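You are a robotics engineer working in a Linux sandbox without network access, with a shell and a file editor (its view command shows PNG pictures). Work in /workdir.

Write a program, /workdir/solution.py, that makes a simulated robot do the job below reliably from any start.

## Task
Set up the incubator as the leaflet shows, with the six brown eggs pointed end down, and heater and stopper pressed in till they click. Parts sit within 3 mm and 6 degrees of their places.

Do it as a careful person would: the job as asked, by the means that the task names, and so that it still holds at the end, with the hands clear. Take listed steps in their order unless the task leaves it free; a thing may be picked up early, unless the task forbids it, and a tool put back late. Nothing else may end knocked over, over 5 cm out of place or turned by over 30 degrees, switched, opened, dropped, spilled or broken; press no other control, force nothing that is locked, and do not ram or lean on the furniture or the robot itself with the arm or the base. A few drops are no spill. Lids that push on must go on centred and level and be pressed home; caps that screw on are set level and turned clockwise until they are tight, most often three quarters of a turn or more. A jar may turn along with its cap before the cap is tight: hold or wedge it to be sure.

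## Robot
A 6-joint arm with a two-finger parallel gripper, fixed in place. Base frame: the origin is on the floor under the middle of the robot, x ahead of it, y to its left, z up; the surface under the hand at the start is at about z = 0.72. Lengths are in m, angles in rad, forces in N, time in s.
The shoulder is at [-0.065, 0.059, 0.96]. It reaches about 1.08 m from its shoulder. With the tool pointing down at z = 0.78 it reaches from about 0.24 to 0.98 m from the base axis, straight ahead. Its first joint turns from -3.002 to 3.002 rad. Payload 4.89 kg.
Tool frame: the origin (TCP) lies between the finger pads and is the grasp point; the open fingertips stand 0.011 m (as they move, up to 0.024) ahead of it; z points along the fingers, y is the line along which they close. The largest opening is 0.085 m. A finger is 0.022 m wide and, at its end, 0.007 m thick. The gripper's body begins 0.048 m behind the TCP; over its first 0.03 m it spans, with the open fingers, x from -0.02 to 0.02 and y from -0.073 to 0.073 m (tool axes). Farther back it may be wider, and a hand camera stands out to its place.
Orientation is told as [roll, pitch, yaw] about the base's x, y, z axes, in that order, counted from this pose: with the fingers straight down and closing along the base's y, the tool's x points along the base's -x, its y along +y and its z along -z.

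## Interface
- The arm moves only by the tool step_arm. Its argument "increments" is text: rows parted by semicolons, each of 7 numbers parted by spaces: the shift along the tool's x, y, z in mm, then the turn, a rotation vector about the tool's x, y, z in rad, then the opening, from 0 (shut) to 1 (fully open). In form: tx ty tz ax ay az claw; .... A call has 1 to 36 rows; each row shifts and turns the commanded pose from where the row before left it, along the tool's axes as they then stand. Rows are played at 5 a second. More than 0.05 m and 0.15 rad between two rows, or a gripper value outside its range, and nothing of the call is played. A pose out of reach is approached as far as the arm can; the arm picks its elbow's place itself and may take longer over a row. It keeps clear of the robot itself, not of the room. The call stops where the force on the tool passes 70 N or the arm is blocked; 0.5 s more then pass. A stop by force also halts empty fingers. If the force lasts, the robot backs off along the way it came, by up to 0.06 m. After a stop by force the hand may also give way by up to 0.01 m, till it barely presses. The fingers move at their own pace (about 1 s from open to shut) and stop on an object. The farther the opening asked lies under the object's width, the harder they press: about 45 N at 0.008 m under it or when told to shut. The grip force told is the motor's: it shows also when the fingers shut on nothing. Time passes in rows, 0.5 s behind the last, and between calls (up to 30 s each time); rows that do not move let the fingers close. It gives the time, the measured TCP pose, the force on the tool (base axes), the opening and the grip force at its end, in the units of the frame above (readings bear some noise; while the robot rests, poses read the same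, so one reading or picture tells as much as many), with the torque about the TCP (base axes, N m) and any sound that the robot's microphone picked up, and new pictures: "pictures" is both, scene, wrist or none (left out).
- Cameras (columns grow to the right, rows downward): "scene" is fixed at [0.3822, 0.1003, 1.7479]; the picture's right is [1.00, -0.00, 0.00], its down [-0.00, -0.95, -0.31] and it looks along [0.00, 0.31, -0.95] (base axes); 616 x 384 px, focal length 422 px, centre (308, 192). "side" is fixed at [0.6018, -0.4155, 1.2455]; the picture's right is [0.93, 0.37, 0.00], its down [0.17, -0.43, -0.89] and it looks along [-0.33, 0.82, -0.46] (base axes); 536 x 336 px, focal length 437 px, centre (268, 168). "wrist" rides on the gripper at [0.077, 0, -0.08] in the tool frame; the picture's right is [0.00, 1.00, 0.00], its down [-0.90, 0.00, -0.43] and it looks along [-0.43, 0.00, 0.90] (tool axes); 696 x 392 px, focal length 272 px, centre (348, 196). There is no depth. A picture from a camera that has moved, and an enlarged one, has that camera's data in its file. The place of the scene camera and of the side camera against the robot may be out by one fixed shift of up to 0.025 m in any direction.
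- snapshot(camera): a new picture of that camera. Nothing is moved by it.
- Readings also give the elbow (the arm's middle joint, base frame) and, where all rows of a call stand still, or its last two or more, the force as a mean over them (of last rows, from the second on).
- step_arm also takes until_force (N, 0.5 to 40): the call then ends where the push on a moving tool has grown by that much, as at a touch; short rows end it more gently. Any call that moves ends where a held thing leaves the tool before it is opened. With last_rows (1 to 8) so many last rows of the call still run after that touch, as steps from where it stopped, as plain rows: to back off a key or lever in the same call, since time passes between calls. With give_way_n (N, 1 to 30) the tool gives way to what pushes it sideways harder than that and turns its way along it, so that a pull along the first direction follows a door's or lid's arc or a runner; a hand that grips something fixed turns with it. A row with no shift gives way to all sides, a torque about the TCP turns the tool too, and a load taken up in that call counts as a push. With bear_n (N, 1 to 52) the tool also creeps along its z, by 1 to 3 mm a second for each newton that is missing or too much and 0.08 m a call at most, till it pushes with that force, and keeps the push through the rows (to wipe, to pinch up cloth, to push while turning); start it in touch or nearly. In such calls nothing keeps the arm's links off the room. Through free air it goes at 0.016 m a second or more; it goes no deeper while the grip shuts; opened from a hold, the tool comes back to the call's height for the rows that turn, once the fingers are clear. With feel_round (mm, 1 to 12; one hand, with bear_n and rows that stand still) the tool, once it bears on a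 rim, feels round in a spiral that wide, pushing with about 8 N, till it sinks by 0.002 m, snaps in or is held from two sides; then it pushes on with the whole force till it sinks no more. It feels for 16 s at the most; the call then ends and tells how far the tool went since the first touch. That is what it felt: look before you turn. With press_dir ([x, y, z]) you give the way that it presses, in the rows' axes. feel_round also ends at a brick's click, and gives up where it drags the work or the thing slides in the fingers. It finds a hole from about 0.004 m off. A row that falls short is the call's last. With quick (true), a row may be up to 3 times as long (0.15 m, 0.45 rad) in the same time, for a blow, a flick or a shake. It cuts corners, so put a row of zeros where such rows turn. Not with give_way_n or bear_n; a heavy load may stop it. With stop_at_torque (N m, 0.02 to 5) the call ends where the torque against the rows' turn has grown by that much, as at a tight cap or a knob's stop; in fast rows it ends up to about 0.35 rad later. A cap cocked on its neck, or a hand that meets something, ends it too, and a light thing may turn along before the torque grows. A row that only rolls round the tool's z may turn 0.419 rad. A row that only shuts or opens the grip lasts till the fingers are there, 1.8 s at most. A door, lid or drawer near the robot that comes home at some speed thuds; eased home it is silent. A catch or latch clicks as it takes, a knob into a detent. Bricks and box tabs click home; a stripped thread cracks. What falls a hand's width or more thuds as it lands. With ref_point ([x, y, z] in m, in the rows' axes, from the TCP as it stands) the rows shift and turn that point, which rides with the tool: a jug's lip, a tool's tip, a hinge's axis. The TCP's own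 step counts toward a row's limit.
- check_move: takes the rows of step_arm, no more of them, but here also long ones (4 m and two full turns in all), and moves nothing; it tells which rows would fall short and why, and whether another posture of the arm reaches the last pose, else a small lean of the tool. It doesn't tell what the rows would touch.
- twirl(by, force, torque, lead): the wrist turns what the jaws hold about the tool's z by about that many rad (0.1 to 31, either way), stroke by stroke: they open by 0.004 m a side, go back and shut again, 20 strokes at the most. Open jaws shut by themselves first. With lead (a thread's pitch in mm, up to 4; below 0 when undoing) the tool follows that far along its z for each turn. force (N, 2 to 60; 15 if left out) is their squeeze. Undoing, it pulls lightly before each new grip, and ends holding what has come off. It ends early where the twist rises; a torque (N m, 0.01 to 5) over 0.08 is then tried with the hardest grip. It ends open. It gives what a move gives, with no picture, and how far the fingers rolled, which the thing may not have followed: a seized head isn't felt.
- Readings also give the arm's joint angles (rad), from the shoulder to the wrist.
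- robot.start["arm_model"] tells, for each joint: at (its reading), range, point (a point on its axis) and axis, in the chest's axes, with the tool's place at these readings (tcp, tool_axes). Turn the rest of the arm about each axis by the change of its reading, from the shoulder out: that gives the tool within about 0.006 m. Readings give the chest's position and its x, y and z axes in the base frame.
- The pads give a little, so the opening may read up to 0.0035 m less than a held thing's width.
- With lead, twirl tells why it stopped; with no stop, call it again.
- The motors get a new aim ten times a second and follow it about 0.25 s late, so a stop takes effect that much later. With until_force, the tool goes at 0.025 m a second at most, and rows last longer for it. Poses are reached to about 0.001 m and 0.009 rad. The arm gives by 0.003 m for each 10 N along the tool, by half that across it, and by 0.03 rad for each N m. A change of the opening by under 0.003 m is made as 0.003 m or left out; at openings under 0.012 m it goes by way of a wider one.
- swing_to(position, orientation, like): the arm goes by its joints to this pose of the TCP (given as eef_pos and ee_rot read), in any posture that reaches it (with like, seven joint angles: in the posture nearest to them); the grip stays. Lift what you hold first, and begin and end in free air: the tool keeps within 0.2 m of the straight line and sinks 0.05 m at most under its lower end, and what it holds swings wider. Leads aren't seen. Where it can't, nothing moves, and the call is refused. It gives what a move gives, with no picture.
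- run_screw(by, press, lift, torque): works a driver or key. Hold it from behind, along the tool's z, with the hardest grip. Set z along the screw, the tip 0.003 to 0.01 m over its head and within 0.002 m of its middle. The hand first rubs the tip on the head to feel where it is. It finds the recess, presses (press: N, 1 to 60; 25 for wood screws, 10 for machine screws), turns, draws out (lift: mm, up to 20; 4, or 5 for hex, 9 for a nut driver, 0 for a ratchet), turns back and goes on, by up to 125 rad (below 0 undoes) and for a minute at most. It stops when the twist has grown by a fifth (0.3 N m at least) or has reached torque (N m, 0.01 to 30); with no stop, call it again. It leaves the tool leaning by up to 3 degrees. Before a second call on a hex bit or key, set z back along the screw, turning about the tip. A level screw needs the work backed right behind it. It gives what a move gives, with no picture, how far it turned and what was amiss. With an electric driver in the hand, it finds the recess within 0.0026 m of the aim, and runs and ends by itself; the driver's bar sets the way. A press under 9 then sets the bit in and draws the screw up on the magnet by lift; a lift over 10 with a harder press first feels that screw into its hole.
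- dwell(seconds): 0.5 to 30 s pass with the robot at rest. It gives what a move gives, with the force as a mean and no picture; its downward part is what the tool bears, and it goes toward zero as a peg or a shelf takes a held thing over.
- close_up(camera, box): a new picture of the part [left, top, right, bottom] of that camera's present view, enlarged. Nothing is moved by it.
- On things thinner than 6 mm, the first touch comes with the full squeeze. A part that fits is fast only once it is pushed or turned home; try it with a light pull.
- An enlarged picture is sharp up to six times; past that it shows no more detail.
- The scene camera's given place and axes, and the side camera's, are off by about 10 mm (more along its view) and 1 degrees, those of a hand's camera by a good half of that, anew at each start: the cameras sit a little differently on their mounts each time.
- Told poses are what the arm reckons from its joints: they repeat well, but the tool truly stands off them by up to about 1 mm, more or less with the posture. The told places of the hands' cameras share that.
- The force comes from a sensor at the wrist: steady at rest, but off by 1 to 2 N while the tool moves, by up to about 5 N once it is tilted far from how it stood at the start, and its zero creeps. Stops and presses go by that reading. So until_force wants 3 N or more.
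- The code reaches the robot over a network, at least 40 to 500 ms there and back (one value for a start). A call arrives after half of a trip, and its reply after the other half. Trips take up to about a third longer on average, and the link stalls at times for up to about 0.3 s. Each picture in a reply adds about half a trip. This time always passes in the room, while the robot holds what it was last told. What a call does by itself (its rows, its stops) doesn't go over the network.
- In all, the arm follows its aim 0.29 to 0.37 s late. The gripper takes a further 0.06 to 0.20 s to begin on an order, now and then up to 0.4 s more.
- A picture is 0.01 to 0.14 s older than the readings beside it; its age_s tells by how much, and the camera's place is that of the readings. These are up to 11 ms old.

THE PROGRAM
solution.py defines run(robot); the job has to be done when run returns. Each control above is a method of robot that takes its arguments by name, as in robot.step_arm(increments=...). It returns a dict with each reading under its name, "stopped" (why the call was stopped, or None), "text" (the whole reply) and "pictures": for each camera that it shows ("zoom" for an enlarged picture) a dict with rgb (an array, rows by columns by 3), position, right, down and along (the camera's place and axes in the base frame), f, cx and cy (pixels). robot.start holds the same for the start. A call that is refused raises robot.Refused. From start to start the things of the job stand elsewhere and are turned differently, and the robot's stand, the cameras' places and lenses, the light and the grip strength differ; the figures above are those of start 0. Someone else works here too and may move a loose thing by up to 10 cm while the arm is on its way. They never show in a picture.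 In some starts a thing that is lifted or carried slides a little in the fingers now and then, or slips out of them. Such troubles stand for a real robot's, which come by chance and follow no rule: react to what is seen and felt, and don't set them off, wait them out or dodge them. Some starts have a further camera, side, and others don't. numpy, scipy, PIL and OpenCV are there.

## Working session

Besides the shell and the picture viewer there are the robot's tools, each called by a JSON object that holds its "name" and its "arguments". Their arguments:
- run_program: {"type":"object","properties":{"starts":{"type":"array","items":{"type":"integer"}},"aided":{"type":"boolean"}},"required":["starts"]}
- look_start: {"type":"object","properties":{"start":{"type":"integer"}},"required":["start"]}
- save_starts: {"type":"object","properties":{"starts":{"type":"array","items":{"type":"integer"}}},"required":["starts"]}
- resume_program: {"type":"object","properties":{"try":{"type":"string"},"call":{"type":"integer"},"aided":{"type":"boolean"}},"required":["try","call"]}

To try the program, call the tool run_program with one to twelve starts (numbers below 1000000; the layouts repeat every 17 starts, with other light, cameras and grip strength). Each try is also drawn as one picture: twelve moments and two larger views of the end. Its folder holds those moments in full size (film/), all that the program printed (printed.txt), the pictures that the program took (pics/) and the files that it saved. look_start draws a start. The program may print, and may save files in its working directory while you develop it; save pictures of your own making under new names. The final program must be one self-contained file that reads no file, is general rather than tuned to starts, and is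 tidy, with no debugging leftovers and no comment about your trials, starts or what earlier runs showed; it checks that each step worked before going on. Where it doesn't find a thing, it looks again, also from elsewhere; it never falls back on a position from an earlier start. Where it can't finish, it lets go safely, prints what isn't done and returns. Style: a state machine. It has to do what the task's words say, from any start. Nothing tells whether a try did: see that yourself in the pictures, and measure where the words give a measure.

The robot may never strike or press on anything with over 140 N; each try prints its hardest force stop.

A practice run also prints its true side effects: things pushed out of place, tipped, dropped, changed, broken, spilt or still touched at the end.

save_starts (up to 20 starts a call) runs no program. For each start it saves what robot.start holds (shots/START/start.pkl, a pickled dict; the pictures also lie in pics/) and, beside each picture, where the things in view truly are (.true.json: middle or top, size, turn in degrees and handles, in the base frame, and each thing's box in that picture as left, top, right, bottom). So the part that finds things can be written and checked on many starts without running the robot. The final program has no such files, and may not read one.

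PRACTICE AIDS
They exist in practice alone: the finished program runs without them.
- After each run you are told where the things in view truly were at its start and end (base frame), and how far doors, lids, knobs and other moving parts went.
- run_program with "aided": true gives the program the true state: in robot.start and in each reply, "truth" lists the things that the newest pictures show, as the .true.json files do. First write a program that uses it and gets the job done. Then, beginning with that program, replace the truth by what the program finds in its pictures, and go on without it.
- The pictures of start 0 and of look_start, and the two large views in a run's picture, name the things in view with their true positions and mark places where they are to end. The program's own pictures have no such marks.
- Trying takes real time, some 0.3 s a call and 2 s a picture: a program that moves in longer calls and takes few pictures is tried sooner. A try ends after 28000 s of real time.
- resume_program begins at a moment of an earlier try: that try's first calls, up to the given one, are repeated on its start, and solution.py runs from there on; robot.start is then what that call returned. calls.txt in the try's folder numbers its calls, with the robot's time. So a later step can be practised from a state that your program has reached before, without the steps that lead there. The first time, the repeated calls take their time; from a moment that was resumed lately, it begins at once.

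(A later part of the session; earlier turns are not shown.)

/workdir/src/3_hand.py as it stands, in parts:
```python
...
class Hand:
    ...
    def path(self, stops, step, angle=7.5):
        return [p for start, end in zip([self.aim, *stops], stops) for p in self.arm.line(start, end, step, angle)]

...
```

```bash
cd /workdir && cat > /tmp/meas2.py <<'E'
import numpy as np
R={
229:((553,472),[(601,451),(534,519)],[(510,471),(585,543),(550,428),(526,529),(609,443),(626,499)],[(568,485),(569,485)],(502,378)),
230:((592,448),[(641,428),(572,495)],[(663,478),(621,520),(590,404),(563,504),(548,446),(648,420)],[(605,463),(606,462)],(541,354)),
231:((459,450),[(508,430),(439,498)],[(431,507),(416,448),(532,480),(517,422),(489,522),(459,406)],[(474,462),(474,464),(474,465)],(409,357)),
232:((486,412),[(466,460),(534,392)],[(442,410),(515,485),(485,368),(457,469),(558,442),(543,384)],[(499,427),(500,426),(500,427)],(435,319)),
233:((380,448),[(359,496),(427,427)],[(352,504),(453,478),(336,446),(410,520),(437,420),(379,405)],[(393,461),(394,461),(395,462)],(329,354)),
40517:((634,481),[(615,529),(682,460)],[(607,538),(665,553),(634,437),(591,479),(707,510),(691,453)],[(649,494),(649,495)],(584,387)),
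88231:((556,413),[(604,392),(536,461)],[(512,412),(588,484),(554,368),(612,383),(529,469),(629,441)],[(569,426),(571,426)],(505,319)),
123457:((438,432),[(486,412),(418,481)],[(493,404),(510,461),(393,432),(435,389),(468,504),(409,490)],[(453,446),(452,447),(451,447)],(387,339)),
350999:((380,448),[(428,428),(360,496)],[(380,404),(453,479),(337,446),(410,521),(438,420),(352,504)],[(393,463),(394,463),(395,462)],(329,354)),
612345:((556,483),[(537,531),(605,463)],[(530,541),(588,555),(554,440),(629,511),(513,483),(613,454)],[(572,497),(571,497)],(506,390)),
777001:((423,484),[(471,463),(404,532)],[(421,440),(495,512),(379,483),(454,556),(479,455),(396,541)],[(437,498),(438,498),(437,497)],(372,390)),
954321:((592,448),[(640,428),(572,495)],[(548,446),(622,520),(590,404),(648,419),(664,477),(564,505)],[(606,463),(606,462)],(541,354))}
E
sed -n '/^c=s=/,$p' /tmp/meas.py >> /tmp/meas2.py; python3 /tmp/meas2.py
python3 - <<'E'
from PIL import Image, ImageDraw
S=[229,230,231,232,233,40517,88231,123457,350999,612345,777001,954321]
W=Image.new('RGB',(360*4,280*3))
for i,s in enumerate(S):
    im=Image.open(f'/workdir/runs/040_start{s}/film.png').crop((780,620,1140,900)); ImageDraw.Draw(im).text((4,4),str(s),fill='red')
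    W.paste(im,(360*(i%4),280*(i//4)))
W.save('/workdir/ends_040.png')
E
```

```text
229 pots 1.3 eggs 2.8 centred 2.2 stopper 0.7
230 pots 1.1 eggs 1.1 centred 1.4 stopper 0.7
231 pots 0.9 eggs 1.5 centred 2.3 stopper 1.0
232 pots 0.2 eggs 1.1 centred 1.4 stopper 0.3
233 pots 1.6 eggs 1.0 centred 1.6 stopper 0.7
40517 pots 1.2 eggs 1.4 centred 1.4 stopper 1.1
88231 pots 1.2 eggs 2.6 centred 1.6 stopper 0.7
123457 pots 0.9 eggs 1.8 centred 1.4 stopper 0.3
350999 pots 0.2 eggs 1.6 centred 1.4 stopper 0.7
612345 pots 0.9 eggs 2.7 centred 1.9 stopper 1.0
777001 pots 1.2 eggs 1.7 centred 1.2 stopper 0.7
954321 pots 1.1 eggs 0.9 centred 0.9 stopper 0.7
```

View /workdir/runs/040_start954321/film.png

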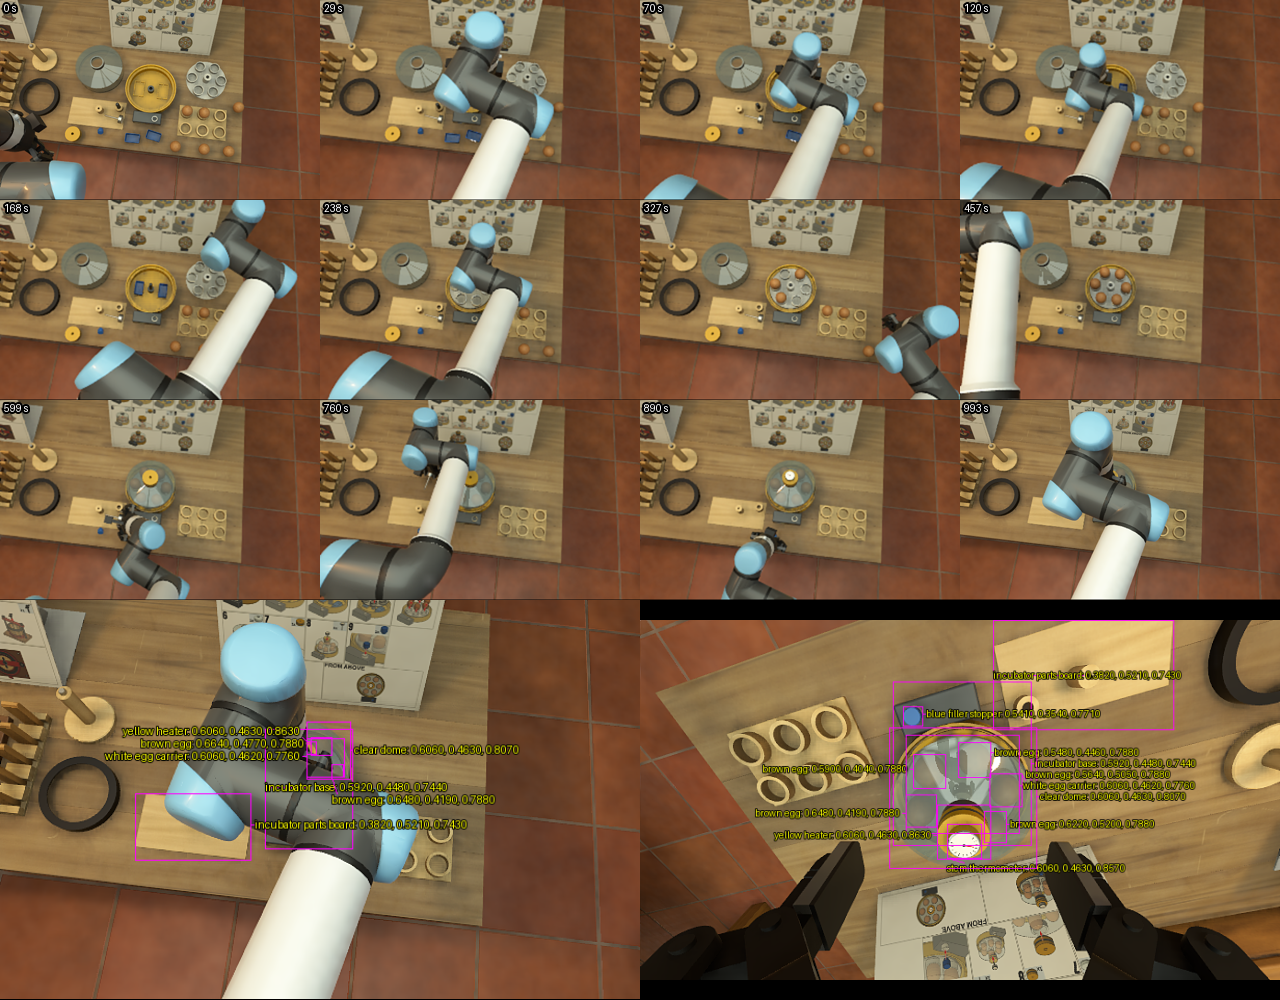

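View /workdir/runs/040_start40517/film.png

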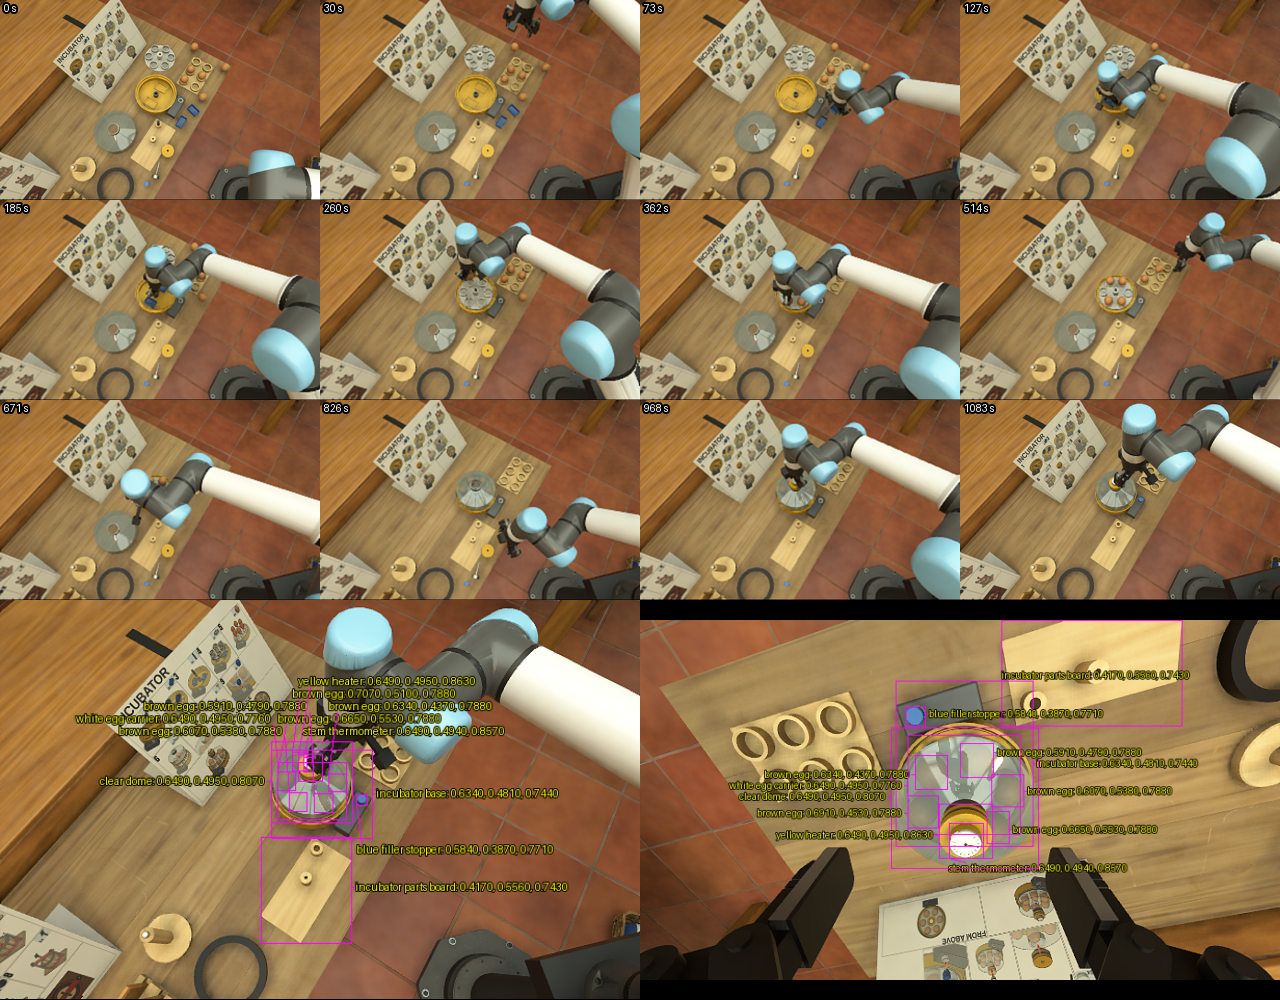

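View /workdir/ends_039.png

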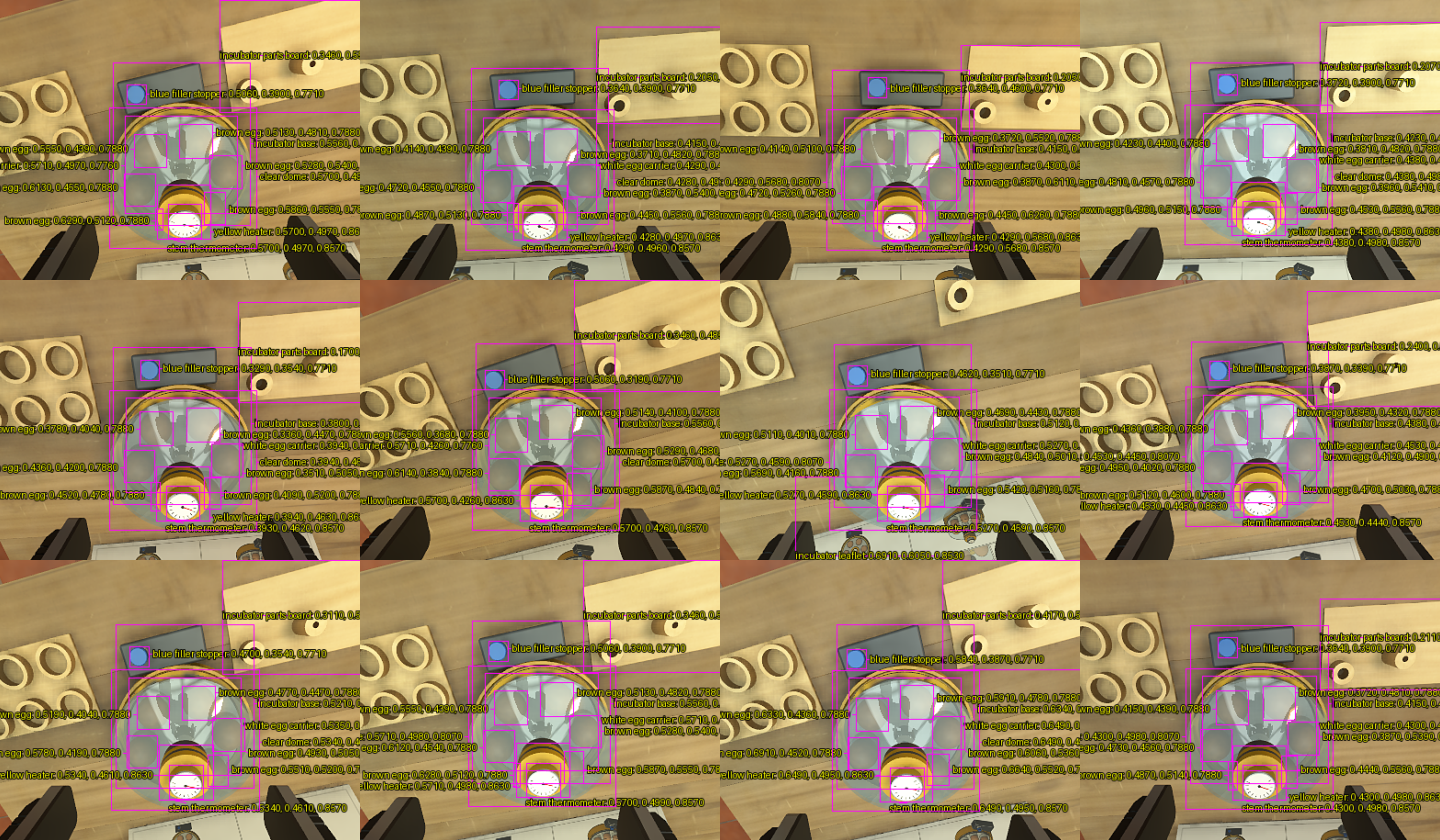

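View /workdir/ends_040.png

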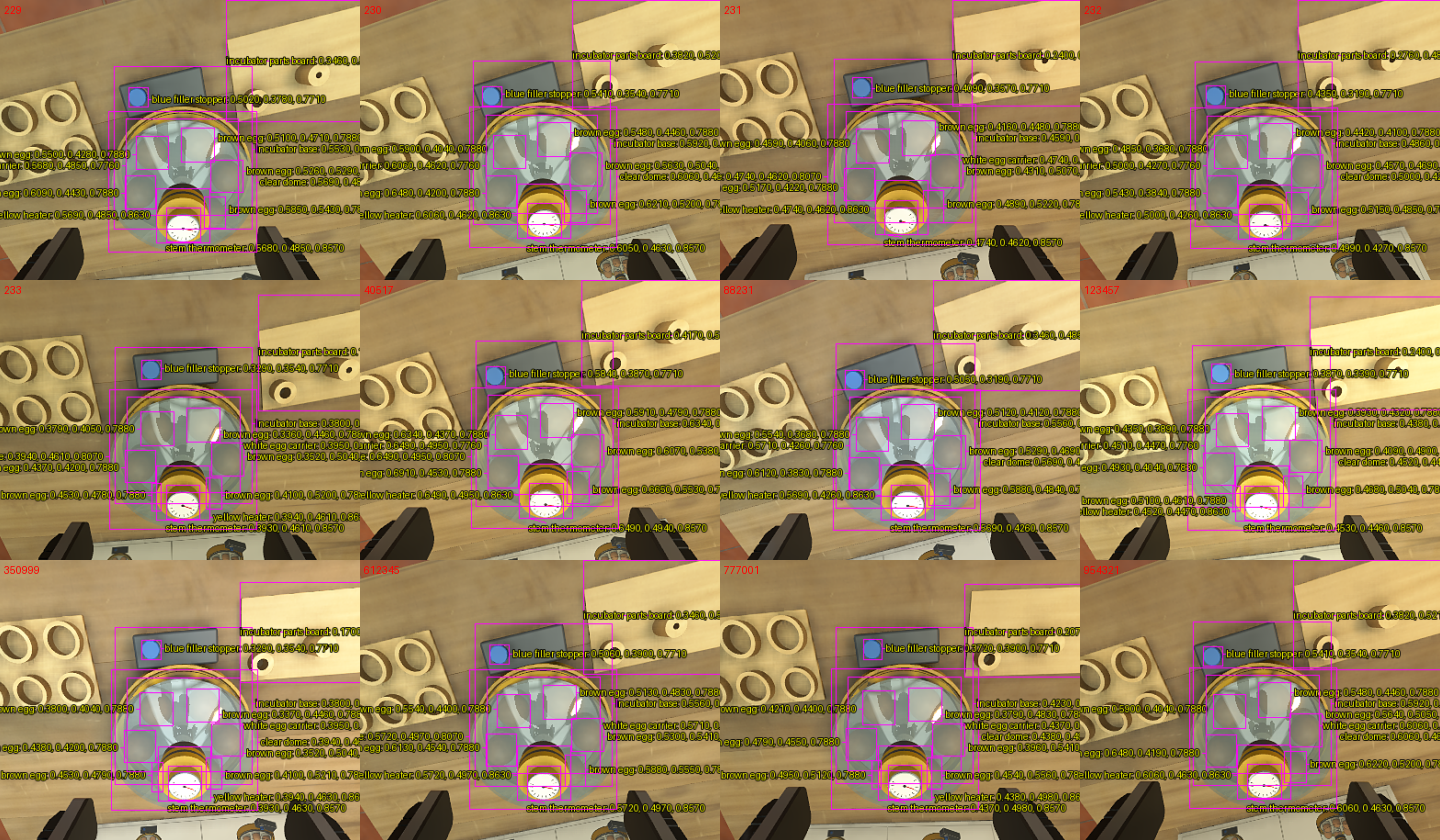

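```bash
cd /workdir && python3 - <<'E'
import re,glob,json,os
from PIL import Image, ImageDraw
S=[229,230,231,232,233,40517,88231,123457,350999,612345,777001,954321]
W=Image.new('RGB',(400*4,300*3))
for i,s in enumerate(S):
    d=f'runs/040_start{s}'
    calls=[l.split() for l in open(d+'/calls.txt') if l[0].isdigit()]
    names=[c[3] for c in calls]
    # the egg review: seven close-ups in a row
    runs=[k for k in range(len(names)-7) if all(n=='close_up' for n in names[k:k+7]) and names[k-1]!='close_up']
    k=runs[-1]
    n=sum(x=='close_up' for x in names[:k])
    z=sorted(glob.glob(d+'/pics/*_zoom.png'),key=lambda p:int(os.path.basename(p).split('_')[0]))
    im=Image.open(z[n]).convert('RGB'); im.thumbnail((400,300)); ImageDraw.Draw(im).text((4,4),str(s),fill='red')
    W.paste(im,(400*(i%4),300*(i//4)))
W.save('eggs_040.png')
E
```

```text
(no output)
```

View /workdir/eggs_040.png

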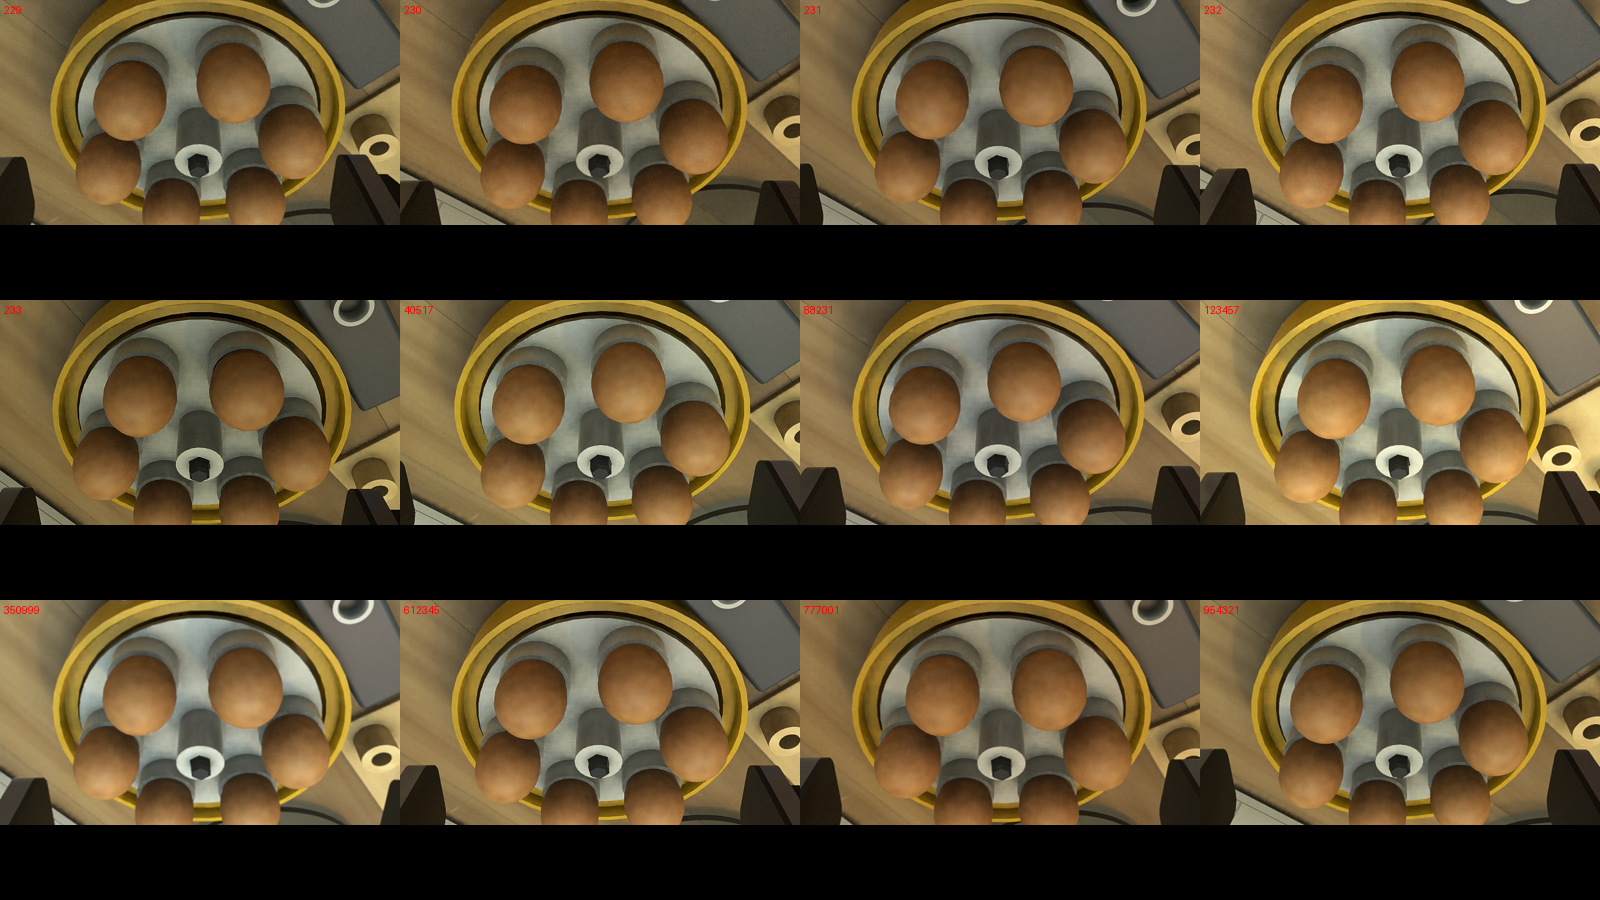

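```bash
cd /workdir && cmp solution.py runs/040_start954321/solution.py && echo "solution.py is the file that was tried"; cat runs/039_start*/printed.txt runs/040_start*/printed.txt | sort | uniq -c | sort -rn
```

```text
solution.py is the file that was tried
     24 the incubator is set up
      3 the water pot is not where it was
      3 the thermometer does not seem to sit well
      2 the egg does not seem to sit well
      2 the egg carrier is not where it was
      2 carry: the part has slipped out of the fingers
      1 the water pot has slid 5 mm in the fingers
      1 the thermometer has slid 7 mm in the fingers
      1 the stopper has slid 5 mm in the fingers
      1 the stopper does not go in
      1 the egg is not where it was
      1 the egg carrier has slid 5 mm in the fingers
      1 the egg carrier has slid 22 mm in the fingers
      1 the dome is not where it was
      1 something has changed near the stopper
      1 something has changed near the egg
      1 insert: the base is not where it was
      1 grasp: the fingers met something at the water pot
```

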